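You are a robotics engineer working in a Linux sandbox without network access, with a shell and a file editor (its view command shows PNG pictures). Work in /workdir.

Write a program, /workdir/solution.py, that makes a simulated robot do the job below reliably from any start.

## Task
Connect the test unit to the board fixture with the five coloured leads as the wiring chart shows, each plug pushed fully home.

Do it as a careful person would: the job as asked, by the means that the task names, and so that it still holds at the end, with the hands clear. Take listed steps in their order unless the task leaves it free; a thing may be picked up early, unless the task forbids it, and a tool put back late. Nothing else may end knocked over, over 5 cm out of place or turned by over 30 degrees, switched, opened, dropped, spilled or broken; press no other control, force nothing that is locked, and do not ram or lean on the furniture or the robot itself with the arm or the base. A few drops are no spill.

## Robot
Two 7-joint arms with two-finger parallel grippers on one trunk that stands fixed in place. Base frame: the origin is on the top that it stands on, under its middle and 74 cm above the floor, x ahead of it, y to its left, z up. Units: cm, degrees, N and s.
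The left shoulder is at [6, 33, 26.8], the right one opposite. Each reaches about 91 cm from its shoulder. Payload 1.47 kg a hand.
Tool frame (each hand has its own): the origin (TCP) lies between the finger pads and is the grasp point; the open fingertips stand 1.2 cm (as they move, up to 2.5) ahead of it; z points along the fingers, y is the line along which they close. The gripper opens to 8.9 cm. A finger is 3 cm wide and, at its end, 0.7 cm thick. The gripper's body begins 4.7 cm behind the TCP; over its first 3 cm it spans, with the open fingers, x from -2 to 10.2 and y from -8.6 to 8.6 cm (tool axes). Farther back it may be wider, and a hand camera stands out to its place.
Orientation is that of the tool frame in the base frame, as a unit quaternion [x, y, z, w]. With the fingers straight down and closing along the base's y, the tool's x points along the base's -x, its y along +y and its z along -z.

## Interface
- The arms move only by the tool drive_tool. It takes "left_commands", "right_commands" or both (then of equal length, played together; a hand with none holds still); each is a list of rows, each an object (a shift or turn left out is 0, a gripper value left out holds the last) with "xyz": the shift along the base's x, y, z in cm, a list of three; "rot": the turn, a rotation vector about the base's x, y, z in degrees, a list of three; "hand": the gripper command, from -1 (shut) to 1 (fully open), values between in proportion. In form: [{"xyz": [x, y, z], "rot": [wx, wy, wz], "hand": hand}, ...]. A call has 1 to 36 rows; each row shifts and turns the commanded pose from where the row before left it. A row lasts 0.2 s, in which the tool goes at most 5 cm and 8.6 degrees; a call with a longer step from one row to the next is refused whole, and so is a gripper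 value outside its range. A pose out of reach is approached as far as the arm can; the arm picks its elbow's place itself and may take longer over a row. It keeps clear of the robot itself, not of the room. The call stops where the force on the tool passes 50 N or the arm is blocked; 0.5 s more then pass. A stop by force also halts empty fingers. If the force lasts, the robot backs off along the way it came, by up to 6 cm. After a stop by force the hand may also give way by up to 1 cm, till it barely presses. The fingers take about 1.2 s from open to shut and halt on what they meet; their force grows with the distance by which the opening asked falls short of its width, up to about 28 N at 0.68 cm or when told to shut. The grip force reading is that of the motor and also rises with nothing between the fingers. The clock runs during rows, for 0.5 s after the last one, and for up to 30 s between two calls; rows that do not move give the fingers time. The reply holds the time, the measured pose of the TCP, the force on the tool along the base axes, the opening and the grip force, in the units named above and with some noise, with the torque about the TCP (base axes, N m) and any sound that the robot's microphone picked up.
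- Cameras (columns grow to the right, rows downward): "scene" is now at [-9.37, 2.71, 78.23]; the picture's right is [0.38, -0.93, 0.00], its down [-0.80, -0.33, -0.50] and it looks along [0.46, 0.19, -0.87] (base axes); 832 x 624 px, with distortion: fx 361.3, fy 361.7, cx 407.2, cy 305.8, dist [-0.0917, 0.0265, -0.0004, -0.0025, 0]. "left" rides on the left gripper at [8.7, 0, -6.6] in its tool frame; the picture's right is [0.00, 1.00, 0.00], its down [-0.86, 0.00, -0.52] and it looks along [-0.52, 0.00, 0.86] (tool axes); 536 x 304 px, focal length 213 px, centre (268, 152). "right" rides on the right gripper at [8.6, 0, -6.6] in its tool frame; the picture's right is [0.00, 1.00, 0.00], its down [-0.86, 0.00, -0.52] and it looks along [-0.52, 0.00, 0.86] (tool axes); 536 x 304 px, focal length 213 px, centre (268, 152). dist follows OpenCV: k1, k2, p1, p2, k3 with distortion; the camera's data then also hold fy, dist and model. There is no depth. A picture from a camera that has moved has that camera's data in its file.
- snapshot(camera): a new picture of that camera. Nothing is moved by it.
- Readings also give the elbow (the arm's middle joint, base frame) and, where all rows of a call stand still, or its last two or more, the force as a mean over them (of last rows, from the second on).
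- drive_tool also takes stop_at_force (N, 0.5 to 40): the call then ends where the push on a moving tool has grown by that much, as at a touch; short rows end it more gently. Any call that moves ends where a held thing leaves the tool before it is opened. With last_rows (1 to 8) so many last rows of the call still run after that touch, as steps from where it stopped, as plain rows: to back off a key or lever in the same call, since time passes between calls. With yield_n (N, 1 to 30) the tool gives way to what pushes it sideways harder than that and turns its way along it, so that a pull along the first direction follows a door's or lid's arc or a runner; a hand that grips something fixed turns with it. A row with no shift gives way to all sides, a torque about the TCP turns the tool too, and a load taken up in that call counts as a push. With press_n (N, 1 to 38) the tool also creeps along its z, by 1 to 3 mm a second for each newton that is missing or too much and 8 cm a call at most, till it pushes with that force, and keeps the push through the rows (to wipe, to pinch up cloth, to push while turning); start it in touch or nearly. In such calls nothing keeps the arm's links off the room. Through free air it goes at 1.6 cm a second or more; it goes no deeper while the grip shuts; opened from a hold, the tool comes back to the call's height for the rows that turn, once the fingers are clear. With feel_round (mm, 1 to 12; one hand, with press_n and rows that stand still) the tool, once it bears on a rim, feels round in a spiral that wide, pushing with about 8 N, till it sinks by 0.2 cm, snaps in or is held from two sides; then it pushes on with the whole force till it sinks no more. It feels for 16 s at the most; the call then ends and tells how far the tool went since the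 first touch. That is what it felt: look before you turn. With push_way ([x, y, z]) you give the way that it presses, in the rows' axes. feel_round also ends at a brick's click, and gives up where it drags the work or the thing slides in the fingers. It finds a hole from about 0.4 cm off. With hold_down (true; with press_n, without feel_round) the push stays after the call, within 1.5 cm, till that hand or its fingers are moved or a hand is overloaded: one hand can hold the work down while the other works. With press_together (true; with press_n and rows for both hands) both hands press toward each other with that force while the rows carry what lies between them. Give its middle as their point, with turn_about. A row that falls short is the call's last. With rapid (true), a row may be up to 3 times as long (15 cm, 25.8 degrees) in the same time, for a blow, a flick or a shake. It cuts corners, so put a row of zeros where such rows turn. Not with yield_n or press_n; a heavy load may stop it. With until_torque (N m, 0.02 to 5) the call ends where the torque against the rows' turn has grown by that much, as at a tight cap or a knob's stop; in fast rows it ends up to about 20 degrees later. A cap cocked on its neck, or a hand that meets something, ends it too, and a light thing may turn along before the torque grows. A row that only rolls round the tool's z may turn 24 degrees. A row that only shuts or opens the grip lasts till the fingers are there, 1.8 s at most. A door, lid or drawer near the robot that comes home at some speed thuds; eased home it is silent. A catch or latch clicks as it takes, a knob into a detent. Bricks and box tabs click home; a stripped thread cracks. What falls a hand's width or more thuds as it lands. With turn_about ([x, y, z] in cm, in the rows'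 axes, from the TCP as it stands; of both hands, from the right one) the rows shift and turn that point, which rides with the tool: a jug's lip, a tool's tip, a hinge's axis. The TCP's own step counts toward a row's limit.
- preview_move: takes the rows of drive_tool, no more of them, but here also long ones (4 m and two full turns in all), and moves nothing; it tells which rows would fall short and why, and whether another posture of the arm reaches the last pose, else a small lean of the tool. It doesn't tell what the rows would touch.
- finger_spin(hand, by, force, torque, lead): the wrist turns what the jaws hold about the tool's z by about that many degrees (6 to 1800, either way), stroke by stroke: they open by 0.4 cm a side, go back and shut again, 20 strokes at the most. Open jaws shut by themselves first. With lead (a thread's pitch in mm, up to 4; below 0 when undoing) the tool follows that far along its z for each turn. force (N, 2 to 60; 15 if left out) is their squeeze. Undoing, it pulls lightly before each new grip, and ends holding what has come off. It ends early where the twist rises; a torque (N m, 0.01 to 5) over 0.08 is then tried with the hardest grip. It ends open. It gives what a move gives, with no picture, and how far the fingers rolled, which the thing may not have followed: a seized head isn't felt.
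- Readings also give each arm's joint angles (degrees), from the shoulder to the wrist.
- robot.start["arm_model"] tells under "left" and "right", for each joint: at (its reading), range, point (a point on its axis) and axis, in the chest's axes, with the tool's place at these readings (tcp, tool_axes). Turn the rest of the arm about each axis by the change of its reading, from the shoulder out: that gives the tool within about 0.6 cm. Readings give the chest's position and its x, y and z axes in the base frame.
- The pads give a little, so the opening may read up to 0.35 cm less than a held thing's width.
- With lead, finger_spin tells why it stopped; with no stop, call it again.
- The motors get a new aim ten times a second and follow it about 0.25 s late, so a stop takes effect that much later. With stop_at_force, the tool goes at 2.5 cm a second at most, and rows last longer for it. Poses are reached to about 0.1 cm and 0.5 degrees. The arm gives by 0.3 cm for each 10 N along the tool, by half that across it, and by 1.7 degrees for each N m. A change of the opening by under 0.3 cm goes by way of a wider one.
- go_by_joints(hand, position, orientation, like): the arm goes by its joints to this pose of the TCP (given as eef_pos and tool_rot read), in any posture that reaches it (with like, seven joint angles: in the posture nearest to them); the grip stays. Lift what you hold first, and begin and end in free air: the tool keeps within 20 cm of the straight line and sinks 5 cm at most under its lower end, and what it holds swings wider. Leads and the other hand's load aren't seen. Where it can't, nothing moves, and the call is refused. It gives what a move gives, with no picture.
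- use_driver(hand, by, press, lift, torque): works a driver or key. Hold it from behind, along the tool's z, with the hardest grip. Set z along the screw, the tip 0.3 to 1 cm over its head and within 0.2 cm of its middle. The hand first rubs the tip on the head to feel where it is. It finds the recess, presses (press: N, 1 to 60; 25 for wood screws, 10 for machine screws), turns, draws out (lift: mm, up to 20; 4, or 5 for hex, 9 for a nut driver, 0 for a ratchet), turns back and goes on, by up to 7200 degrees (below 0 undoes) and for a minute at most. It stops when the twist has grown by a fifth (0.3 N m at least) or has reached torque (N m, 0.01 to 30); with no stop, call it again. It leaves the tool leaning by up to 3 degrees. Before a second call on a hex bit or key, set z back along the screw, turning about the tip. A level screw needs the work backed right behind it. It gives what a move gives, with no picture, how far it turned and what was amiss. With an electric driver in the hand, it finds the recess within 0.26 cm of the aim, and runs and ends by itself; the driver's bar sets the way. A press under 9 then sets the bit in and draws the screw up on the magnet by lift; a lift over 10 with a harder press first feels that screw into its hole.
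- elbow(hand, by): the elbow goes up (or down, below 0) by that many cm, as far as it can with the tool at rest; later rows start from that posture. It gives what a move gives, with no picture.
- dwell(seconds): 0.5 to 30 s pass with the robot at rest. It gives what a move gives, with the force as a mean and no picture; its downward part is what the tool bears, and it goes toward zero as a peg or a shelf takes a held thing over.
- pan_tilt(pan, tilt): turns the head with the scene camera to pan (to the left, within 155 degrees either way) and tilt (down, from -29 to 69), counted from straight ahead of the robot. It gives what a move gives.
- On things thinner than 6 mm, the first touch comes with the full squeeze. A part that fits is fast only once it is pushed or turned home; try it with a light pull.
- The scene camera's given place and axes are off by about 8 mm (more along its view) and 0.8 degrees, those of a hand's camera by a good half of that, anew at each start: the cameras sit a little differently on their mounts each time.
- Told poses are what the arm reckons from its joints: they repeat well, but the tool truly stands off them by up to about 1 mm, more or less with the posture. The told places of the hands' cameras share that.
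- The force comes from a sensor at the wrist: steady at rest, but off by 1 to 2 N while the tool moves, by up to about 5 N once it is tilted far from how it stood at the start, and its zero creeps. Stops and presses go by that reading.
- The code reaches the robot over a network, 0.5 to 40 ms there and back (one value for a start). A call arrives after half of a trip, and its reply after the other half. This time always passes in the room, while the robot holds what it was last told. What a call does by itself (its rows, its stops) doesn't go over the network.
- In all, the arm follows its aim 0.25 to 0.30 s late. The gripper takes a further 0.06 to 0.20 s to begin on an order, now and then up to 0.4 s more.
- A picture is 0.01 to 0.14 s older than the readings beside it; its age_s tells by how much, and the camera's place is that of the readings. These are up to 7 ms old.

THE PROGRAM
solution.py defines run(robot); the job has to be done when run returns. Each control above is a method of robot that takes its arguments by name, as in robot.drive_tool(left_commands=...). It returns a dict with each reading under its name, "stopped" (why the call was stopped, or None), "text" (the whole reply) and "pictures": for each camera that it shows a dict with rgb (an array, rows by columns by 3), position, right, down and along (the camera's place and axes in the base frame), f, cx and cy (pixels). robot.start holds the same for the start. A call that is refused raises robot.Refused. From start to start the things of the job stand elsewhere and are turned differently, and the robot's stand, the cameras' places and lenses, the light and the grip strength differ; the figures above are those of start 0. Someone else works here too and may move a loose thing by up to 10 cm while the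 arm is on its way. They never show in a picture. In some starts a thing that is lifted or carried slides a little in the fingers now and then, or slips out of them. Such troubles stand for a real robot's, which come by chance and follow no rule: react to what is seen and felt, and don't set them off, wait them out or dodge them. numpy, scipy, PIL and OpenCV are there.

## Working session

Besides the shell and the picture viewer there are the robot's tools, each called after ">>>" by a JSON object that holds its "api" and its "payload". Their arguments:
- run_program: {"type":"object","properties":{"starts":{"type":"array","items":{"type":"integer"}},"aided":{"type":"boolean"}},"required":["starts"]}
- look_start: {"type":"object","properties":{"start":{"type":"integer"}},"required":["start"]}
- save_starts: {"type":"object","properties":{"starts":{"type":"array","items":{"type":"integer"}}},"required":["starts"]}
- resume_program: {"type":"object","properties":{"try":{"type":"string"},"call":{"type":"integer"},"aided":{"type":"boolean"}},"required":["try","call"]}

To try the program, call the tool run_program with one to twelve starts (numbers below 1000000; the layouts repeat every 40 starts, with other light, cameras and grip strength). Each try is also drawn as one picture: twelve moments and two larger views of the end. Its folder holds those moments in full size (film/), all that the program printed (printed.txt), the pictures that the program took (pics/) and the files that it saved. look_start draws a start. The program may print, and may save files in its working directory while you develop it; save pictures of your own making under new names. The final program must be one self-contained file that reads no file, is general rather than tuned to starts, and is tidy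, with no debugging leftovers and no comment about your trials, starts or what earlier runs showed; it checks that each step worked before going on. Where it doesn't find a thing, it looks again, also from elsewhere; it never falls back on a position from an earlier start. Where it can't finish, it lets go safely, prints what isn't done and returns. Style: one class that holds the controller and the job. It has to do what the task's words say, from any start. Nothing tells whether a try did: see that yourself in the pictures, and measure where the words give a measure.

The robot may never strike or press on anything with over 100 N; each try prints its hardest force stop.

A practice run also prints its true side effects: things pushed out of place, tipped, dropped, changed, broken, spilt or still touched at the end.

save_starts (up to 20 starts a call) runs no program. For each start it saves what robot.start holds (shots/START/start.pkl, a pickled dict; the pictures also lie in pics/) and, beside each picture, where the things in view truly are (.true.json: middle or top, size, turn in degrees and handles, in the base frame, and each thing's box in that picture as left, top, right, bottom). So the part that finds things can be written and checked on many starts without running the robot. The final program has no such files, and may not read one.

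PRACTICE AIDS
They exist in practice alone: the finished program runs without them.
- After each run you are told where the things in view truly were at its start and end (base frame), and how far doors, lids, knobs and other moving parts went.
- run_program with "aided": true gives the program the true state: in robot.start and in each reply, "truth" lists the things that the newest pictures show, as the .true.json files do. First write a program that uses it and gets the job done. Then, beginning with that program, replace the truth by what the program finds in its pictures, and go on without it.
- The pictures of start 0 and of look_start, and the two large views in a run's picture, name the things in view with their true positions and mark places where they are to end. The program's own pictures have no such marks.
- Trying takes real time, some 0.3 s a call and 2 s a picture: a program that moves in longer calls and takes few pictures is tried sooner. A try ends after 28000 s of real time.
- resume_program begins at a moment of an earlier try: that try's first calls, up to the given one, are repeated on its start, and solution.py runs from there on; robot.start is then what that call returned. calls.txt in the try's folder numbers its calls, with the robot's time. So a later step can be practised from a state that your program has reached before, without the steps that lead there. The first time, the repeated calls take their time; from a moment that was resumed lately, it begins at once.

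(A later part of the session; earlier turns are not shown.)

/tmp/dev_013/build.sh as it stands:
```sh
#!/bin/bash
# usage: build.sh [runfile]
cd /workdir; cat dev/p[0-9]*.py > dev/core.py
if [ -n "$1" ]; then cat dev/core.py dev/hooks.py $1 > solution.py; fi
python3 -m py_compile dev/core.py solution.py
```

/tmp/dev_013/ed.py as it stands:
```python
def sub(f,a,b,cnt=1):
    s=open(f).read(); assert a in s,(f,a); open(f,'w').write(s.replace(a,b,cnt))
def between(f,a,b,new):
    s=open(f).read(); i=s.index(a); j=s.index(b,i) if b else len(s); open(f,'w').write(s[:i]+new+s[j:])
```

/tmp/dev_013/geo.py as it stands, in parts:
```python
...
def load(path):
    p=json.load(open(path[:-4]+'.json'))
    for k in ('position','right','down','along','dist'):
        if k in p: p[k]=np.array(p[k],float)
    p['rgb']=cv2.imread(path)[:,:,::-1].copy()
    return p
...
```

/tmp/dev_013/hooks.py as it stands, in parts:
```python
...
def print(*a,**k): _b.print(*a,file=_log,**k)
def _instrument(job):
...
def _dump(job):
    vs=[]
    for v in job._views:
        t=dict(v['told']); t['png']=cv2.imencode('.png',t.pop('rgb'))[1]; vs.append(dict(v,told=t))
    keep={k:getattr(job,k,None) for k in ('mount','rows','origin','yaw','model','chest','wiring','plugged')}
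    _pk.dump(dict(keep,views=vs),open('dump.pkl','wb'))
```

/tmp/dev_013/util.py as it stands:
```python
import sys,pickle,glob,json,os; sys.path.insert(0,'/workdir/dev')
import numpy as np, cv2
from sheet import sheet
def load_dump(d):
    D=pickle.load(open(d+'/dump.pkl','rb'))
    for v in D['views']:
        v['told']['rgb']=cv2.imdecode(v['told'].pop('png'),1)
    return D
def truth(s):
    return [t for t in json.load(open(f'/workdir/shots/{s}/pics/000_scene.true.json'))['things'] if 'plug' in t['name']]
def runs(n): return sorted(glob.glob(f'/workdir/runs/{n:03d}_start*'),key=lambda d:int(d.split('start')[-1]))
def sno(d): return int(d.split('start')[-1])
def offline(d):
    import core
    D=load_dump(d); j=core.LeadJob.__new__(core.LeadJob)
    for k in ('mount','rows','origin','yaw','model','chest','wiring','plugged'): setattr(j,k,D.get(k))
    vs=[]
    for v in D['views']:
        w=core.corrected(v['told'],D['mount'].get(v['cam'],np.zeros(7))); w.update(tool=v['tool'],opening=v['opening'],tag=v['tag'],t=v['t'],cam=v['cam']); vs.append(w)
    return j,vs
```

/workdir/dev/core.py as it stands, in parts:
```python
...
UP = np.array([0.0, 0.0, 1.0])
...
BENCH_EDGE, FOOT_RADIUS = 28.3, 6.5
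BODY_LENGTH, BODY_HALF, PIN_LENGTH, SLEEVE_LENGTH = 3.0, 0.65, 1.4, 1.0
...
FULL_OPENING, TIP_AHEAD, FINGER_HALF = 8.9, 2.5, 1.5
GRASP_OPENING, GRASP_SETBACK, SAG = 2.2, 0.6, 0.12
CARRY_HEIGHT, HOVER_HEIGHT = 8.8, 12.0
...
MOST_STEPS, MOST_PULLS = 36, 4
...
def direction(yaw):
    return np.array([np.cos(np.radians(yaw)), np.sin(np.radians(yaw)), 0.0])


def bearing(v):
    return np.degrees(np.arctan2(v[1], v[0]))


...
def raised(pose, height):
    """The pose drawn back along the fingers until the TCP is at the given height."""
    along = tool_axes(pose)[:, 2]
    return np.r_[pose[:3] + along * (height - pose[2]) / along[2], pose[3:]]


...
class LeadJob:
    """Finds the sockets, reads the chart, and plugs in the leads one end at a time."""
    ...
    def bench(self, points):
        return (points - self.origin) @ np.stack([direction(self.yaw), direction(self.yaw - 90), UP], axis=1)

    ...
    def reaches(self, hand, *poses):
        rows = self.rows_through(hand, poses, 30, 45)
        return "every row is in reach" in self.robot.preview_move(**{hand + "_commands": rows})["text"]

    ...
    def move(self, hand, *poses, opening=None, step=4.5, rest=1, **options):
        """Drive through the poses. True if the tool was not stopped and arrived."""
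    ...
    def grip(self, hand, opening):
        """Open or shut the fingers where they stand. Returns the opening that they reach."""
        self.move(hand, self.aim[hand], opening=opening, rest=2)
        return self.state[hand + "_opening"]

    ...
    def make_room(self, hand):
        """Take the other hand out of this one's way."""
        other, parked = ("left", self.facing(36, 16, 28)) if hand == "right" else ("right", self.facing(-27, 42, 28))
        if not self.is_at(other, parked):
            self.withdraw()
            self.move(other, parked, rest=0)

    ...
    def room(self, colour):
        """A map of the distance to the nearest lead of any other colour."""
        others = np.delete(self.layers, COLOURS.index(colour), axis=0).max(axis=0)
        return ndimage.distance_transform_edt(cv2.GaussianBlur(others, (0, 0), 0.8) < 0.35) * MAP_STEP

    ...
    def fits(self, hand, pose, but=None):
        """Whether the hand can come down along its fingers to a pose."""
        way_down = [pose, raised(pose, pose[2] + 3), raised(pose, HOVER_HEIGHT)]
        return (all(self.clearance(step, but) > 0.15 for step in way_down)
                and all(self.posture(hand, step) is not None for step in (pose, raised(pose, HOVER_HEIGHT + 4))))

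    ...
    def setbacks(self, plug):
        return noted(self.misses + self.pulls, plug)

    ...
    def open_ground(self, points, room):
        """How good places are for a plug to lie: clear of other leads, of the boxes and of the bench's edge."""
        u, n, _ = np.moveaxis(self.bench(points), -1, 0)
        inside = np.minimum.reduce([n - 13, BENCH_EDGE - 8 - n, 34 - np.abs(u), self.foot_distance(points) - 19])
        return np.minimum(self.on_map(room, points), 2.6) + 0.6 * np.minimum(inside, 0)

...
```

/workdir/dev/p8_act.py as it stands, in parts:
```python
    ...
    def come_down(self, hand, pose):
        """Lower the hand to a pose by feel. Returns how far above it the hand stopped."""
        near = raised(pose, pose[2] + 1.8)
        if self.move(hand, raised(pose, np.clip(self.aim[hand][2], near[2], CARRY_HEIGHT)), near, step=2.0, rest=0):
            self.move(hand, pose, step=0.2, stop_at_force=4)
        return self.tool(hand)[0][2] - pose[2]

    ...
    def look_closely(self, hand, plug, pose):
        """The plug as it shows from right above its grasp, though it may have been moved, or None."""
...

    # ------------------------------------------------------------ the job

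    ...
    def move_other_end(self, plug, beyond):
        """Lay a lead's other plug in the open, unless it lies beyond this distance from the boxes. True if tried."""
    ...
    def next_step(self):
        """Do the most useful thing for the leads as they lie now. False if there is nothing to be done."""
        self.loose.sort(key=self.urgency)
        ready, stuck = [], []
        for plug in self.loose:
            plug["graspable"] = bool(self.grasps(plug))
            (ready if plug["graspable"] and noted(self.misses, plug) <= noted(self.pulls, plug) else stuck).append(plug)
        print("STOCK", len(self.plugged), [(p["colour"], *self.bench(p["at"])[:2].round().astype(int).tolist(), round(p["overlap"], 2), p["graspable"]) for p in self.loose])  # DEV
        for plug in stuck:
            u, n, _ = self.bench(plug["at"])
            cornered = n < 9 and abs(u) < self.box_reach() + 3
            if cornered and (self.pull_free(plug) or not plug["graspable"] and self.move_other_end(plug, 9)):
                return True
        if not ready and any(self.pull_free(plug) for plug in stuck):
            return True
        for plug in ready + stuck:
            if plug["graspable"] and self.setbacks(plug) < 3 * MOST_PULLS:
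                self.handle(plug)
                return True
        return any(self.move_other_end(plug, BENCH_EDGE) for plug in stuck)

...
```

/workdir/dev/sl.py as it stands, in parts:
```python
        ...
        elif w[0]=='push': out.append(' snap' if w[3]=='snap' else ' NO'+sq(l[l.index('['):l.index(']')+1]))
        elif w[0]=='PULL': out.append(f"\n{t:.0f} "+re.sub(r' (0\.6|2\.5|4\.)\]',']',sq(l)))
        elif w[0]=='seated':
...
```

```bash
cd /workdir/dev && python3 - <<'EOF'
from ed import *
sub('p8_act.py','''    # ------------------------------------------------------------ the job''','''    def roll_aside(self, plugs):
        """Part plugs that lie too close to be grasped: roll one over, under the shut fingertips, toward open bench."""
        options = []
        for plug, side in itertools.product(plugs, (90, -90)):
            way = direction(plug["heading"] + side)
            now, then = self.open_ground(plug["at"] + np.outer((0, 2), way), self.room(plug["colour"]))
            if self.bench(plug["at"] + 4 * way)[1] < BENCH_EDGE and self.setbacks(plug) < 4 * MOST_PULLS:
                options += [(then - now - 0.5 * self.setbacks(plug) - 0.1 * (hand != HANDS[plug["box"]]), hand, plug, way,
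                             np.r_[plug["at"] + 0.3 * way + (BODY_HALF + TIP_AHEAD + 0.3) * UP, bearing(way) + flip, 0, 0])
                            for hand in HANDS for flip in (180, 0)]
        for _, hand, plug, way, pose in sorted(options, key=lambda option: -option[0]):
            stroke = np.r_[4 * way, 0, 0, 0]
            if self.fits(hand, pose) and self.fits(hand, pose + stroke):
                self.make_room(hand)
                if self.reaches(hand, raised(pose, HOVER_HEIGHT + 4), pose, pose + stroke):
                    break
        else:
            return False
        print("ROLL", plug["colour"], plug["box"], self.bench(plug["at"]).round(1), hand, self.bench(way + self.origin).round(1))  # DEV
        self.pulls.append((plug["colour"], plug["at"]))
        seen = self.look_closely(hand, plug, pose)
        if seen is not None and np.linalg.norm(seen["at"] - plug["at"]) < 1:
            pose[:3] += seen["at"] - plug["at"]
            self.grip(hand, 0)
            if 0.5 < self.come_down(hand, raised(pose, pose[2] - 1.2)) < 1.8:
                pressed = raised(self.aim[hand], self.aim[hand][2] - 0.3)
                self.move(hand, pressed, pressed + stroke, step=0.5, rest=0)
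            self.move(hand, raised(self.aim[hand], CARRY_HEIGHT), opening=GRASP_OPENING)
        return True

    # ------------------------------------------------------------ the job''')
sub('p8_act.py','''        return any(self.move_other_end(plug, BENCH_EDGE) for plug in stuck)''','''        return any(self.move_other_end(plug, BENCH_EDGE) for plug in stuck) or self.roll_aside(stuck)''')
sub('sl.py',"elif w[0]=='PULL'","elif w[0] in('PULL','ROLL')")
EOF
cat > run_resume.py <<'EOF'
def run(robot):
    import os,json
    D=_pk.load(open(open('/workdir/dev/resume_from.txt').read().strip()+'/dump.pkl','rb'))
    st=dict(robot.start); st.setdefault('arm_model',{h:{k:v.tolist() for k,v in D['model'][h].items()} for h in HANDS}); 
    robot.start.update(st)
    job=LeadJob(robot); _instrument(job)
    for k in ('mount','rows','origin','yaw','model','chest','wiring'): setattr(job,k,D[k])
    job.in_doubt=True; job.survey=lambda:None
    try:
        job.run()
        print('END',len(job.plugged),job.state['t'])
    except Exception:
        print(_tb.format_exc())
    finally:
        _dump(job)
EOF
echo /workdir/runs/017_start43 > resume_from.txt; ./build.sh dev/run_resume.py
python3 - <<'EOF'
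from util import *
for r,s,a,b in ((17,55,85,125),(16,24,90,105),(15,10,45,62),(17,40,205,350)):
    j,vs=offline(f'/workdir/runs/{r:03d}_start{s}'); print(r,s,[(v['tag'],round(v['t'])) for v in vs if v['tag'] in('hover','pick_up','push_home') and a<v['t']<b])
EOF
```

```text
17 55 [('hover', 89), ('pick_up', 96), ('hover', 113), ('pick_up', 119)]
16 24 [('hover', 94), ('pick_up', 100)]
15 10 [('hover', 52), ('pick_up', 59)]
17 40 [('hover', 214), ('hover', 234), ('hover', 253), ('hover', 285), ('pick_up', 292), ('hover', 326), ('pick_up', 332), ('push_home', 347)]
```

>>> {"api": "resume_program", "payload": {"try": "017_start43", "call": 199}}

```text
start 43: the program ran to its end; ended at 487 s after 71 calls; force stops 0; side effects: none; picture: runs/018_start43/film.png
truly, at the start (base frame, cm): yellow test lead middle [42.6, 2.2, 0.3]; yellow plug middle [26.2, -15.6, 0.7], turned 93.0 degrees; yellow plug middle [58.9, 20.1, 0.7], turned 26.0 degrees; red test lead middle [32.8, -0.5, 0.3]; red plug middle [19.7, -20.5, 0.7], turned 139.0 degrees; red plug middle [47.5, 18.5, 0.7], turned 43.0 degrees; green test lead middle [41.2, 9.9, 0.4]; green plug middle [26.3, -9.0, 0.7], turned 51.0 degrees; green plug middle [56.0, 28.8, 0.7], turned 94.0 degrees; black test lead middle [23.8, 7.3, 0.3]; black plug middle [6.6, -9.7, 0.7], turned 26.0 degrees; black plug middle [41.0, 24.4, 0.7], turned 50.0 degrees; blue test lead middle [29.2, 14.7, 0.3]; blue plug middle [11.7, -2.1, 0.7], turned 16.0 degrees; blue plug middle [46.6, 31.5, 0.7], turned 47.0 degrees; wiring chart middle [44.0, 70.7, 13.3], turned 35.0 degrees
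truly, at the end (base frame, cm): yellow test lead middle [35.2, 11.4, 1.9]; yellow plug middle [19.3, 12.5, 4.0], turned -93.0 degrees; yellow plug middle [34.3, 27.5, 4.0], turned 49.0 degrees; red test lead middle [30.9, 8.1, 1.9]; red plug middle [13.9, 7.1, 4.0], turned 36.0 degrees; red plug middle [31.7, 24.7, 4.0], turned 32.0 degrees; green test lead middle [40.8, 17.1, 1.8]; green plug middle [24.7, 17.9, 4.0], turned -119.0 degrees; green plug middle [39.7, 32.8, 4.0], turned 31.0 degrees; black test lead middle [34.5, 12.6, 1.8]; black plug middle [16.6, 9.8, 4.0], turned -18.0 degrees; black plug middle [37.0, 30.2, 4.0], turned 172.0 degrees; blue test lead middle [39.5, 17.6, 1.8]; blue plug middle [22.0, 15.2, 4.0], turned -121.0 degrees; blue plug middle [42.4, 35.5, 4.0], turned 23.0 degrees
```

```bash
cd /workdir; ls; ls dev; cat dev/final.sh; cat dev/build.sh; cd dev; python3 sl.py 18 | head -80
```

```text
__pycache__
dev
pics
runs
shots
solution.py
start0
view
__pycache__
ba0.py
build.sh
core.py
ed.py
exp2.py
exp_head.py
final.sh
geo.py
hooks.py
mp.py
p1_base.py
p2_leads.py
p3_chart.py
p5_class.py
p6_see.py
p7_plan.py
p8_act.py
pv.py
resume_from.txt
run_dev.py
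run_pull.py
run_resume.py
run_survey.py
sheet.py
sl.py
sl.sh
t1.py
t10.py
t11.py
t12.py
t13.py
t14.py
t15.py
t16.py
t2.py
t3.py
t4.py
t5.py
t6.py
t7.py
t8.py
t9.py
util.py
vw.py
#!/bin/bash
cd /workdir; cat dev/p[0-9]*.py > dev/core.py
grep -v '# DEV$' dev/core.py > solution.py
printf '\n\ndef run(robot):\n    LeadJob(robot).run()\n' >> solution.py
python3 -m py_compile solution.py; grep -n "print(" solution.py; wc -l solution.py
#!/bin/bash
# usage: build.sh [runfile]
cd /workdir; cat dev/p[0-9]*.py > dev/core.py
if [ -n "$1" ]; then cat dev/core.py dev/hooks.py $1 > solution.py; fi
python3 -m py_compile dev/core.py solution.py
== 43 
374 ROLL red 0 [-28.1 23.7] left [-0. -1. 0.]
END 10 487.4
(2 plain)
```

```bash
cd /workdir; dev/final.sh; sed -n 1,520p solution.py
```

```text
1445:            print("Stopped:", trouble)
1448:        print("Not connected: " + ", ".join(undone) if undone else "All five leads are connected as the chart shows.")
1452 solution.py
"""Connect the test unit to the board fixture with five leads, as the wiring chart shows.

Lengths are in cm, angles in degrees, forces in N. Bench coordinates are (u, n, z):
u runs along the socket faces, n points out of them, z is up.
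"""
import collections
import itertools

import cv2
import numpy as np
from scipy import ndimage
from scipy.optimize import least_squares
from scipy.spatial.transform import Rotation

HANDS = ("right", "left")
BOXES = ("test unit", "board fixture")
COLOURS = ("red", "yellow", "green", "blue", "black")
UP = np.array([0.0, 0.0, 1.0])

# The equipment.
SOCKET_PITCH, SOCKET_HEIGHT, SOCKET_RADIUS = 3.8, 4.0, 0.85
BOX_HALF_WIDTH, BOX_HEIGHT, BOX_DEPTH, BOARD_HEIGHT = 10.4, 8.3, 13.0, 12.5
BENCH_EDGE, FOOT_RADIUS = 28.3, 6.5
BODY_LENGTH, BODY_HALF, PIN_LENGTH, SLEEVE_LENGTH = 3.0, 0.65, 1.4, 1.0
CABLE_RADIUS, LEAD_LENGTH = 0.2, 46.0

# The grid on which the bench top is mapped.
MAP_STEP = 0.15
MAP_U, MAP_N = np.arange(-62, 62, MAP_STEP), np.arange(-5, 32, MAP_STEP)

# The gripper.
FULL_OPENING, TIP_AHEAD, FINGER_HALF = 8.9, 2.5, 1.5
GRASP_OPENING, GRASP_SETBACK, SAG = 2.2, 0.6, 0.12
CARRY_HEIGHT, HOVER_HEIGHT = 8.8, 12.0
PUSH_FORCE, SNAG_FORCE = 18, 10
MOST_STEPS, MOST_PULLS = 36, 4
# The upper arm leans back no further than this, so that the elbow stays off the partition.
LEAN_BACK = -36


# ---------------------------------------------------------------- geometry

def unit(v):
    return np.asarray(v, float) / np.linalg.norm(v)


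def wrap(angle):
    return (angle + 180.0) % 360.0 - 180.0


def direction(yaw):
    return np.array([np.cos(np.radians(yaw)), np.sin(np.radians(yaw)), 0.0])


def bearing(v):
    return np.degrees(np.arctan2(v[1], v[0]))


def turn(vector):
    return Rotation.from_rotvec(vector, degrees=True).as_matrix()


def turn_between(start, end):
    return Rotation.from_matrix(end @ start.T).as_rotvec(degrees=True)


def tool_axes(pose):
    """The tool's axes for a pose (x, y, z, heading, pitch, roll).

    The fingers point down and the camera, behind them, looks toward the heading.
    Pitch swings the fingertips toward the heading, roll swings them to its left.
    """
    heading, pitch, roll = pose[3:]
    return Rotation.from_euler("ZXY", [heading, roll, -pitch], degrees=True).as_matrix() * [-1, 1, -1]


def tool_pose(place, axes, near_heading):
    heading, roll, pitch = Rotation.from_matrix(axes * [-1, 1, -1]).as_euler("ZXY", degrees=True)
    return np.r_[place, near_heading + wrap(heading - near_heading), -pitch, roll]


def arm_chain(model, joints):
    """The tool's place and axes, and each joint's point and axis, in the chest's frame."""
    rotation, shift = np.eye(3), np.zeros(3)
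    points, axes = [], []
    for point, axis, change in zip(model["point"], model["axis"], joints - model["at"]):
        points.append(rotation @ point + shift)
        axes.append(rotation @ axis)
        step = cv2.Rodrigues(axis * np.radians(change))[0]
        shift = rotation @ (point - step @ point) + shift
        rotation = rotation @ step
    return rotation @ model["tcp"] + shift, rotation @ model["tool_axes"].T, np.array(points), np.array(axes)


def arm_posture(model, place, axes):
    """Joint angles for a tool pose with the elbow over the line from shoulder to wrist, or None."""
    azimuth = bearing(place - model["point"][0])
    sense = np.sign(model["axis"][0][2])
    joints = np.array([sense * azimuth, 10.0, 0.0, 100.0, 0.0, 70.0, sense * wrap(azimuth - bearing(axes[:, 0]))])
    free = [0, 1, 3, 4, 5, 6]
    for _ in range(40):
        tcp, now, points, pivots = arm_chain(model, joints)
        error = np.r_[place - tcp, 20 * np.radians(turn_between(now, axes))]
        if np.linalg.norm(error) < 0.02:
            inside = (joints > model["range"][:, 0] + 4) & (joints < model["range"][:, 1] - 4)
            return joints if inside.all() and joints[1] > LEAN_BACK else None
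        jacobian = np.hstack([np.cross(pivots, tcp - points), 20 * pivots]).T[:, free]
        step = np.degrees(np.linalg.solve(jacobian.T @ jacobian + np.eye(6), jacobian.T @ error))
        joints[free] += step * min(1.0, 25 / np.abs(step).max())
    return None


# ---------------------------------------------------------------- cameras

def corrected(picture, mount):
    """The picture with its camera shifted, turned and refocused by the seven numbers in mount."""
    told = np.stack([picture["right"], picture["down"], picture["along"]], axis=1)
    scale = 1 + mount[6] / 100
    return {"rgb": picture["rgb"], "told": picture, "at": picture["position"] + told @ mount[:3],
            "axes": told @ turn(mount[3:6]), "dist": picture.get("dist"),
            "focal": np.array([picture["f"], picture.get("fy", picture["f"])]) * scale,
            "centre": np.array([picture["cx"], picture["cy"]]) - 0.5}


def project(view, points):
    local = (np.asarray(points, float) - view["at"]) @ view["axes"]
    flat = local[..., :2] / np.maximum(local[..., 2:], 1e-3)
    if view["dist"] is not None:
        k1, k2, p1, p2, k3 = view["dist"]
        flat = np.clip(flat, -3, 3)
        x, y = flat[..., 0], flat[..., 1]
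        r2 = x * x + y * y
        radial = 1 + r2 * (k1 + r2 * (k2 + r2 * k3))
        flat = np.stack([x * radial + 2 * p1 * x * y + p2 * (r2 + 2 * x * x),
                         y * radial + p1 * (r2 + 2 * y * y) + 2 * p2 * x * y], axis=-1)
    return flat * view["focal"] + view["centre"]


def in_picture(view, pixels, margin=0):
    height, width = view["rgb"].shape[:2]
    return ((pixels >= margin) & (pixels <= np.array([width, height]) - 1 - margin)).all(axis=-1)


def slide_to_height(view, points, height):
    """Move points along their lines of sight to the given height."""
    rays = points - view["at"]
    return view["at"] + rays * ((height - view["at"][2]) / rays[..., 2:])


def plane_grid(origin, across, down, xs, ys):
    return origin + xs[None, :, None] * across + ys[:, None, None] * down


def sample(image, pixels):
    pixels = np.clip(pixels, -1e4, 1e4).astype(np.float32)
    return cv2.remap(image, pixels[..., 0], pixels[..., 1], cv2.INTER_LINEAR, borderMode=cv2.BORDER_REPLICATE)


def grey(view):
    return cv2.cvtColor(view["rgb"], cv2.COLOR_RGB2GRAY).astype(np.float32)


# ---------------------------------------------------------------- sockets

def socket_places(row):
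    """The five socket mouths of a row, given as its middle's x, y, z and the yaw of its line."""
    return row[:3] + np.outer(np.arange(-2, 3) * SOCKET_PITCH, direction(row[3]))


def socket_scores(view, middle, yaw, half_width, half_height, step):
    """How well each point of an upright plane matches a socket's dark disc. Returns points and scores."""
    rim = int(round(1.25 / step))
    wide, high = int(half_width / step) + rim, int(half_height / step) + rim
    points = plane_grid(middle, direction(yaw), UP, np.arange(-wide, wide + 1) * step,
                        np.arange(-high, high + 1) * step)
    pixels = project(view, points)
    patch = np.log(sample(grey(view), pixels) + 8)
    radius = np.hypot(*np.mgrid[-rim:rim + 1, -rim:rim + 1]) * step
    disc = np.clip((radius - SOCKET_RADIUS) / 0.2 + 0.5, 0, 1).astype(np.float32)
    scores = cv2.matchTemplate(patch, disc, cv2.TM_CCOEFF_NORMED)
    whole = ndimage.minimum_filter(in_picture(view, pixels), 2 * rim + 1)[rim:-rim, rim:-rim]
    return points[rim:-rim, rim:-rim], np.where(whole, scores, 0)


def find_rows(view, middle, yaw):
    """Rows of five sockets near an upright plane, best first."""
    points, scores = socket_scores(view, middle, yaw, 45, 10, 0.1)
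    peaks = (scores > 0.62) & (scores == ndimage.maximum_filter(scores, 15))
    spots, merit = slide_to_height(view, points[peaks], SOCKET_HEIGHT), scores[peaks]
    found = []
    for first, last in itertools.combinations(spots, 2):
        if abs(np.linalg.norm(last - first) / (4 * SOCKET_PITCH) - 1) > 0.05:
            continue
        gaps = np.linalg.norm(np.linspace(first, last, 5)[:, None] - spots, axis=2)
        if gaps.min(axis=1).max() < 0.45:
            line = yaw + (bearing(last - first) - yaw + 90) % 180 - 90
            found.append((merit[gaps.argmin(axis=1)].mean(), np.r_[(first + last) / 2, line]))
    rows = []
    for score, row in sorted(found, key=lambda item: -item[0]):
        if score > 0.72 and all(np.linalg.norm(row[:2] - other[:2]) > 1.8 * BOX_HALF_WIDTH for other in rows):
            rows.append(row)
    return rows


def socket_pixel(view, place, yaw, reach):
    """Where the socket expected at a place shows in the picture, or None if it is hidden."""
    points, scores = socket_scores(view, place, yaw, reach, reach, 0.04)
    i, j = np.unravel_index(scores.argmax(), scores.shape)
    if scores[i, j] < 0.8 or not (0 < i < scores.shape[0] - 1 and 0 < j < scores.shape[1] - 1):
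        return None
    top = scores[i - 1:i + 2, j - 1:j + 2]
    if top.min() <= 0:
        return None
    spot = points[i, j].copy()
    for line, way in ((top[:, 1], UP), (top[1], direction(yaw))):
        spot += way * 0.02 * (line[0] - line[2]) / min(line[0] - 2 * line[1] + line[2], -1e-6)
    return project(view, spot)


def adjust(sightings, mount, rows):
    """Fit a hand camera's mounting error and the socket rows to all sightings of the sockets."""
    start = np.r_[mount, np.ravel(rows)]

    def misfit(x):
        now = x[7:].reshape(-1, 4)
        places = np.array([socket_places(row) for row in now])
        errors = [(project(corrected(picture, x[:7]), places[boxes, sockets]) - pixels).ravel() / 0.3
                  for picture, boxes, sockets, pixels in sightings]
        return np.concatenate(errors + [x[:3] / 0.5, x[3:6] / 0.5, [x[6] / 0.3], (now[:, 2] - SOCKET_HEIGHT) / 0.05,
                                        (x[7:] - start[7:]) / 10])

    fit = least_squares(misfit, start, loss="soft_l1", f_scale=2.0)
    return fit.x[:7], fit.x[7:].reshape(-1, 4)


def lead_line(view):
    """The middle and the yaw of the bundle of leads in the head camera's picture, or None."""
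    points = plane_grid(np.array([-20.0, -80.0, 0.3]), np.array([0.0, 1, 0]), np.array([1.0, 0, 0]),
                        np.arange(0, 160, 0.2), np.arange(0, 120, 0.2))
    pixels = project(view, points)
    top = np.log(sample(view["rgb"], pixels).astype(np.float32) + 10)
    tint = top - top.mean(axis=2, keepdims=True)
    ground = cv2.medianBlur(np.clip(tint * 100 + 128, 0, 255).astype(np.uint8), 21)
    stands_out = np.linalg.norm(tint - (ground - 128.0) / 100, axis=2) > 0.2
    labels, _ = ndimage.label(stands_out & in_picture(view, pixels), np.ones((3, 3)))
    strands = []
    for index, box in enumerate(ndimage.find_objects(labels), 1):
        spots = points[box][labels[box] == index]
        if len(spots) < 150:
            continue
        way = np.linalg.svd(spots - spots.mean(axis=0), full_matrices=False)[2][0]
        length = np.ptp(spots @ way)
        if 25 < length < 70 and len(spots) * 0.04 < 2.2 * length and np.linalg.norm(spots.mean(axis=0)) < 65:
            strands.append((spots.mean(axis=0), way * np.sign(way @ spots.mean(axis=0)), len(spots)))
    if not strands:
        return None
    middles, ways, sizes = (np.array(column) for column in zip(*strands))
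    return np.average(middles, axis=0, weights=sizes) * [1, 1, 0], bearing(sizes @ ways)


# ---------------------------------------------------------------- leads and plugs

# Each lead's red, green and blue as multiples of the bench top's.
TINTS = np.array([[1.66, 0.50, 0.43], [1.97, 1.38, 0.34], [0.49, 0.95, 0.51], [0.50, 0.68, 1.15]])


def tip_ahead(opening):
    """How far the fingertips stand ahead of the TCP; they swing on links as they open."""
    return TIP_AHEAD - 5.5 + np.sqrt(5.5 ** 2 - (opening / 2 - 0.83) ** 2)


def finger_blocks(opening):
    """One finger as blocks (x, x, y, y, z, z) in the tool frame."""
    pad, tip = opening / 2, tip_ahead(opening)
    return [(-FINGER_HALF, FINGER_HALF, pad, pad + 0.75, tip - 1.9, tip),
            (-FINGER_HALF, FINGER_HALF, pad, pad + 1.4, tip - 3.9, tip - 1.9),
            (-1.0, 1.0, pad, pad + 2.0, tip - 4.7, tip - 3.9),
            (-1.0, 1.0, pad, pad + 2.6, tip - 5.4, tip - 4.7),
            (-1.0, 1.0, pad, pad + 3.2, tip - 6.3, tip - 5.4),
            (-1.0, 1.0, pad, pad + 3.8, tip - 7.2, tip - 6.3),
            (-1.0, 1.0, pad + 4.4, pad + 4.85, tip - 7.2, tip - 6.45)]


def block_corners(block):
    return np.array(list(itertools.product(block[0:2], block[2:4], block[4:6])))


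def hand_points(opening):
    """Points all over the fingers, the gripper's body, the camera and the motor, in the tool frame."""
    fingers = finger_blocks(opening)
    blocks = fingers + [(x0, x1, -y1, -y0, z0, z1) for x0, x1, y0, y1, z0, z1 in fingers]
    blocks += [(-2, 3.5, -6, 6, -14, -4.7), (3.5, 10.4, -2.4, 2.4, -10, -4.7), (-6, -2, -3, 3, -14, -8.5)]
    edges = [[np.linspace(low, high, int((high - low) / 1.2) + 2) for low, high in np.reshape(block, (3, 2))]
             for block in blocks]
    return np.concatenate([np.stack(np.meshgrid(*edge), axis=-1).reshape(-1, 3) for edge in edges])


HAND_POINTS = hand_points(GRASP_OPENING)
TIP_POINTS = np.array(list(itertools.product(
    np.linspace(-FINGER_HALF, FINGER_HALF, 9), np.linspace(-1, 1, 11) * (GRASP_OPENING / 2 + 0.75), [TIP_AHEAD])))


def raised(pose, height):
    """The pose drawn back along the fingers until the TCP is at the given height."""
    along = tool_axes(pose)[:, 2]
    return np.r_[pose[:3] + along * (height - pose[2]) / along[2], pose[3:]]


def block_distance(points, low, high):
    beyond = np.maximum(np.array(low) - points, points - np.array(high))
    return np.linalg.norm(np.maximum(beyond, 0), axis=-1) + np.minimum(beyond.max(axis=-1), 0)


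def finger_mask(view, grow=2):
    """The pixels of a hand camera's picture that its own fingers cover."""
    mask = np.zeros(view["rgb"].shape[:2], np.uint8)
    place, axes = view["tool"]
    for block in finger_blocks(view["opening"]):
        for side in (1, -1):
            corners = project(view, place + (block_corners(block) * [1, side, 1]) @ axes.T)
            cv2.fillConvexPoly(mask, cv2.convexHull(np.round(corners).astype(np.int32)), 1)
    return cv2.dilate(mask, np.ones((2 * grow + 1,) * 2, np.uint8)) > 0


def coverage(rgb, bench_colour, scale):
    """For each of the five colours, how much of each pixel a lead of that colour covers. Scale is in pixels a cm."""
    ratio = (cv2.GaussianBlur(rgb.astype(np.float32), (0, 0), 0.5) + 4) / (bench_colour + 4).astype(np.float32)
    level = ratio.mean(axis=2)
    chroma = ratio / level[..., None] - 1
    pure = TINTS / TINTS.mean(axis=1, keepdims=True) - 1
    size = np.linalg.norm(pure, axis=1)
    share = chroma @ (pure / size[:, None]).T.astype(np.float32)
    nearest = share.argmax(axis=2)[..., None] == np.arange(4)
    tinted = np.clip((share / size - 0.2) / 0.6, 0, 1) * nearest

    def disc(size):
        return cv2.getStructuringElement(cv2.MORPH_ELLIPSE, (int(size * scale) | 1,) * 2)

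    def against_ground(size):
        return level / np.minimum(cv2.morphologyEx(cv2.GaussianBlur(level, (0, 0), 0.7), cv2.MORPH_CLOSE, disc(size)), 1.1)

    # Shadows keep the bench's blue cast and are soft; black plastic is neutral, and a cable is a sharp line.
    coloured = np.clip(2 * cv2.dilate(tinted.max(axis=2).astype(np.float32), np.ones((3, 3))), 0, 1)
    warmth = cv2.GaussianBlur(chroma[..., 0] - chroma[..., 2], (0, 0), 0.5)
    plain = ((coloured < 0.1) & (np.abs(level - 1) < 0.3) & (np.abs(warmth) < 0.14)).astype(np.float32)
    window = (int(5 * scale),) * 2
    warmth -= cv2.blur(warmth * plain, window) / (cv2.blur(plain, window) + 0.02)
    shade = against_ground(3.2)
    solid = np.clip(14 * warmth + 5 * (0.6 - shade), 0, 1) * np.clip((0.9 - shade) / 0.15, 0, 1) * (1 - coloured)
    thin = np.clip((0.82 - against_ground(0.9)) / 0.2, 0, 1) * np.clip((warmth + 0.15) / 0.1, 0, 1) * (1 - coloured)
    bulky = cv2.dilate(cv2.erode((solid > 0.5).astype(np.uint8), disc(0.7)), disc(2.2))
    dark = np.maximum(solid, thin * (1 - bulky) * np.clip((0.85 - level) / 0.15, 0, 1))
    return np.concatenate([tinted.transpose(2, 0, 1), dark[None]]).astype(np.float32)


def plug_hulls():
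    """The plug's body, sleeve and first bit of cable as convex point sets: x toward the pin, from the body's middle."""
    def ring(x, radius):
        angle = np.arange(8) * np.pi / 4
        return np.stack([np.full(8, x), radius * np.cos(angle), radius * np.sin(angle)], axis=1)

    half = np.array([BODY_LENGTH / 2, BODY_HALF, BODY_HALF])
    signs = np.array(list(itertools.product((-1, 1), repeat=3)))
    body = np.concatenate([signs * (half - 0.1 * (1 - axis)) for axis in np.eye(3)])
    back, neck = -half[0], -half[0] - SLEEVE_LENGTH
    return [body, np.r_[ring(back, 0.44), ring(neck, 0.3)],
            np.r_[ring(neck, CABLE_RADIUS), ring(neck - 0.8, CABLE_RADIUS)]]


PLUG_HULLS = plug_hulls()


def plug_axes(heading, pitch=0.0):
    return Rotation.from_euler("ZY", [heading, -pitch], degrees=True).as_matrix()


def outside_outline(view, middle, axes, pixels, hulls=PLUG_HULLS):
    """How many pixels each of the given pixels lies outside a plug's outline; below 0 inside it."""
    distance = np.full(len(pixels), np.inf)
    for hull in hulls:
        corners = project(view, middle + hull @ axes.T)
        outline = corners[cv2.convexHull(corners.astype(np.float32), returnPoints=False)[:, 0]]
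        edges = np.roll(outline, -1, axis=0) - outline
        normals = edges[:, ::-1] * [1, -1] / (np.linalg.norm(edges, axis=1, keepdims=True) + 1e-9)
        distance = np.minimum(distance, (pixels @ normals.T - (outline * normals).sum(axis=1)).max(axis=1))
    return distance


def pixels_around(view, middle, axes, margin, usable):
    """The usable pixels on a plug's outline or within a margin (cm) of it."""
    reach = margin * view["focal"][0] / np.linalg.norm(middle - view["at"])
    corners = project(view, middle + np.concatenate(PLUG_HULLS) @ axes.T)
    size = np.array(usable.shape[::-1])
    low = np.clip(corners.min(axis=0) - reach, 0, size).astype(int)
    high = np.clip(corners.max(axis=0) + reach + 1, 0, size).astype(int)
    pixels = np.argwhere(usable[low[1]:high[1], low[0]:high[0]])[:, ::-1] + low
    return pixels[outside_outline(view, middle, axes, pixels) < reach]


def fit_outline(views, colour, placing, start, spread):
    """Fit placing(x) -> (middle, axes) to a plug's outline in the views. Returns x and the overlap (0 to 1)."""
    x = np.array(start, float)
    index = COLOURS.index(colour)
    for blur, margin in ((4.0, 1.0), (1.6, 0.45)):
        data = []
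        for view in views:
            others = np.delete(view["cover"], index, axis=0)[:3 if colour != "black" else 4].max(axis=0)
            pixels = pixels_around(view, *placing(x), margin, view["free"] & (others < 0.4))
            data.append((view, pixels, view["cover"][index][pixels[:, 1], pixels[:, 0]]))
        seen = np.concatenate([part[2] for part in data])
        if len(seen) < 20:
            return x, 0.0

        def drawn(y):
            middle, axes = placing(y)
            return np.concatenate([np.clip(0.5 - outside_outline(view, middle, axes, pixels) / blur, 0, 1)
                                   for view, pixels, _ in data])

        x = x + spread * least_squares(lambda step: np.r_[drawn(x + spread * step) - seen, (x - start) / spread + step],
                                       np.zeros(len(x)), xtol=1e-3, ftol=1e-4, max_nfev=15).x
    model = drawn(x)
    return x, float(np.minimum(model, seen).sum() / (np.maximum(model, seen).sum() + 1e-6))


def lying(x):
    return np.array([x[0], x[1], BODY_HALF]), plug_axes(x[2])


def fit_lying(view, colour, place, headings):
    """The best of several fits of a plug that lies on the bench: its colour, middle, heading and overlap."""
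    fits = [fit_outline([view], colour, lying, [place[0], place[1], heading], np.array([2.0, 2.0, 60.0]))
            for heading in headings]
    x, overlap = max(fits, key=lambda fit: fit[1])
    return {"colour": colour, "at": lying(x)[0], "heading": x[2], "overlap": overlap}


def overlaid(view, plug):
    """How much of a level plug's body something else hides in a picture; another lead's tint counts double."""
    axes = plug_axes(plug["heading"])
    pixels = pixels_around(view, plug["at"], axes, 0, view["free"])
    pixels = pixels[outside_outline(view, plug["at"], axes, pixels, PLUG_HULLS[:1]) < -2.5]
    if len(pixels) == 0:
        return 0.0
    cover = view["cover"][:, pixels[:, 1], pixels[:, 0]]
    own = COLOURS.index(plug["colour"])
    foreign = cover[[index for index in range(len(TINTS)) if index != own]].max(axis=0) > 0.4
    return float(foreign.mean() + (cover[own] < 0.3).mean())


def noted(notes, plug):
    """How many of the notes (colour, place) are about this plug where it lies now."""
    return sum(colour == plug["colour"] and np.linalg.norm(place - plug["at"]) < 2.5 for colour, place in notes)


def trailed(end, puller, length):
    """Where a loose end comes to lie when the point a length of cable away from it is taken to puller."""
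    reach = np.linalg.norm((end - puller)[..., :2], axis=-1, keepdims=True)
    return puller + (end - puller) * np.minimum(length / (reach + 1e-6), 1)


# ---------------------------------------------------------------- the chart and the labels

# The chart's inks as multiples of its paper's red, green and blue, in the order of COLOURS.
INKS = np.array([[0.88, 0.25, 0.22], [0.98, 0.80, 0.20], [0.22, 0.62, 0.33], [0.18, 0.35, 0.80], [0.25, 0.25, 0.25]])
# Its easel's lean, and the length of a lead's bar on it in rows' heights.
CHART_LEAN, BAR_LENGTH = 30.0, 3.55


def rays_through(view, pixels):
    """The lines of sight through pixels of a hand camera's picture."""
    return np.c_[(pixels - view["centre"]) / view["focal"], np.ones(len(pixels))] @ view["axes"].T


def tinted_bars(view):
    """For each colour but black, the slim bars of that ink in a picture, as the lines of sight to their ends."""
    rgb = cv2.GaussianBlur(view["rgb"].astype(np.float32), (0, 0), 0.6)
    paper = cv2.blur(cv2.morphologyEx(rgb, cv2.MORPH_CLOSE, np.ones((21, 21))), (5, 5))
    share = (1 - rgb / (paper + 1)) @ ((1 - INKS) / np.linalg.norm(1 - INKS, axis=1, keepdims=True)).T
    bars = [[] for _ in TINTS]
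    for index, found in enumerate(bars):
        inked = (share[..., index] > 0.35) & (share[..., index] > share.max(axis=2) - 1e-6)
        labels, _ = ndimage.label(ndimage.binary_dilation(ndimage.binary_opening(inked, np.ones((2, 2))), np.ones((3, 11))))
        for number, box in enumerate(ndimage.find_objects(labels), 1):
            pixels = np.argwhere((labels[box] == number) & inked[box])[:, ::-1] + [box[1].start, box[0].start]
            if len(pixels) < 80:
                continue
            _, spread, ways = np.linalg.svd(pixels - pixels.mean(axis=0), full_matrices=False)
            along = pixels @ ways[0]
            if spread[0] > 4 * spread[1] and 35 < np.ptp(along) < 220:
                tips = np.array([pixels[along < along.min() + 5].mean(axis=0), pixels[along > along.max() - 5].mean(axis=0)])
                found.append(rays_through(view, tips[np.argsort(-tips[:, 0])]))
    return bars


def chart_rows(view):
    """Find the chart by its bars, one above the other.

    Returns where each colour's bar begins and the sheet's axes, a row's height long, all drawn to
    an arbitrary distance from the camera; or None.
    """
    sheets = []
    for rays in map(np.array, itertools.islice(itertools.product(*tinted_bars(view)), 2000)):
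        if rays[..., 2].max() > -0.02:
            continue
        level = rays / -rays[..., 2:]
        across = unit(((level[:, 1] - level[:, 0]) / (level[:, 0] ** 2).sum(axis=1, keepdims=True)).sum(axis=0))
        upward = turn(-CHART_LEAN * across) @ UP
        ends = rays / (rays @ np.cross(upward, across))[..., None]
        pitch = np.linalg.norm(ends[:, 1] - ends[:, 0], axis=1).mean() / BAR_LENGTH
        drawn = (ends - ends[:, 0].mean(axis=0)) @ np.array([across, upward]).T / pitch
        heights = drawn[..., 1].mean(axis=1)
        slots = np.round(heights - heights.min()).astype(int)
        misfit = (drawn - [[[0, slot - slots.mean()], [BAR_LENGTH, slot - slots.mean()]] for slot in slots]).std()
        if len(set(slots)) == 4 and slots.max() < 5 and misfit < 0.15:
            sheets.append((misfit, view["at"] + ends[:, 0], across * pitch, upward * pitch, slots))
    if not sheets:
        return None
    _, starts, across, upward, slots = min(sheets, key=lambda sheet: sheet[0])
    line = np.polyfit(slots, starts, 1)
    spare = [line[0] * slot + line[1] for slot in range(slots.max() - 4, 5) if slot not in slots]
```

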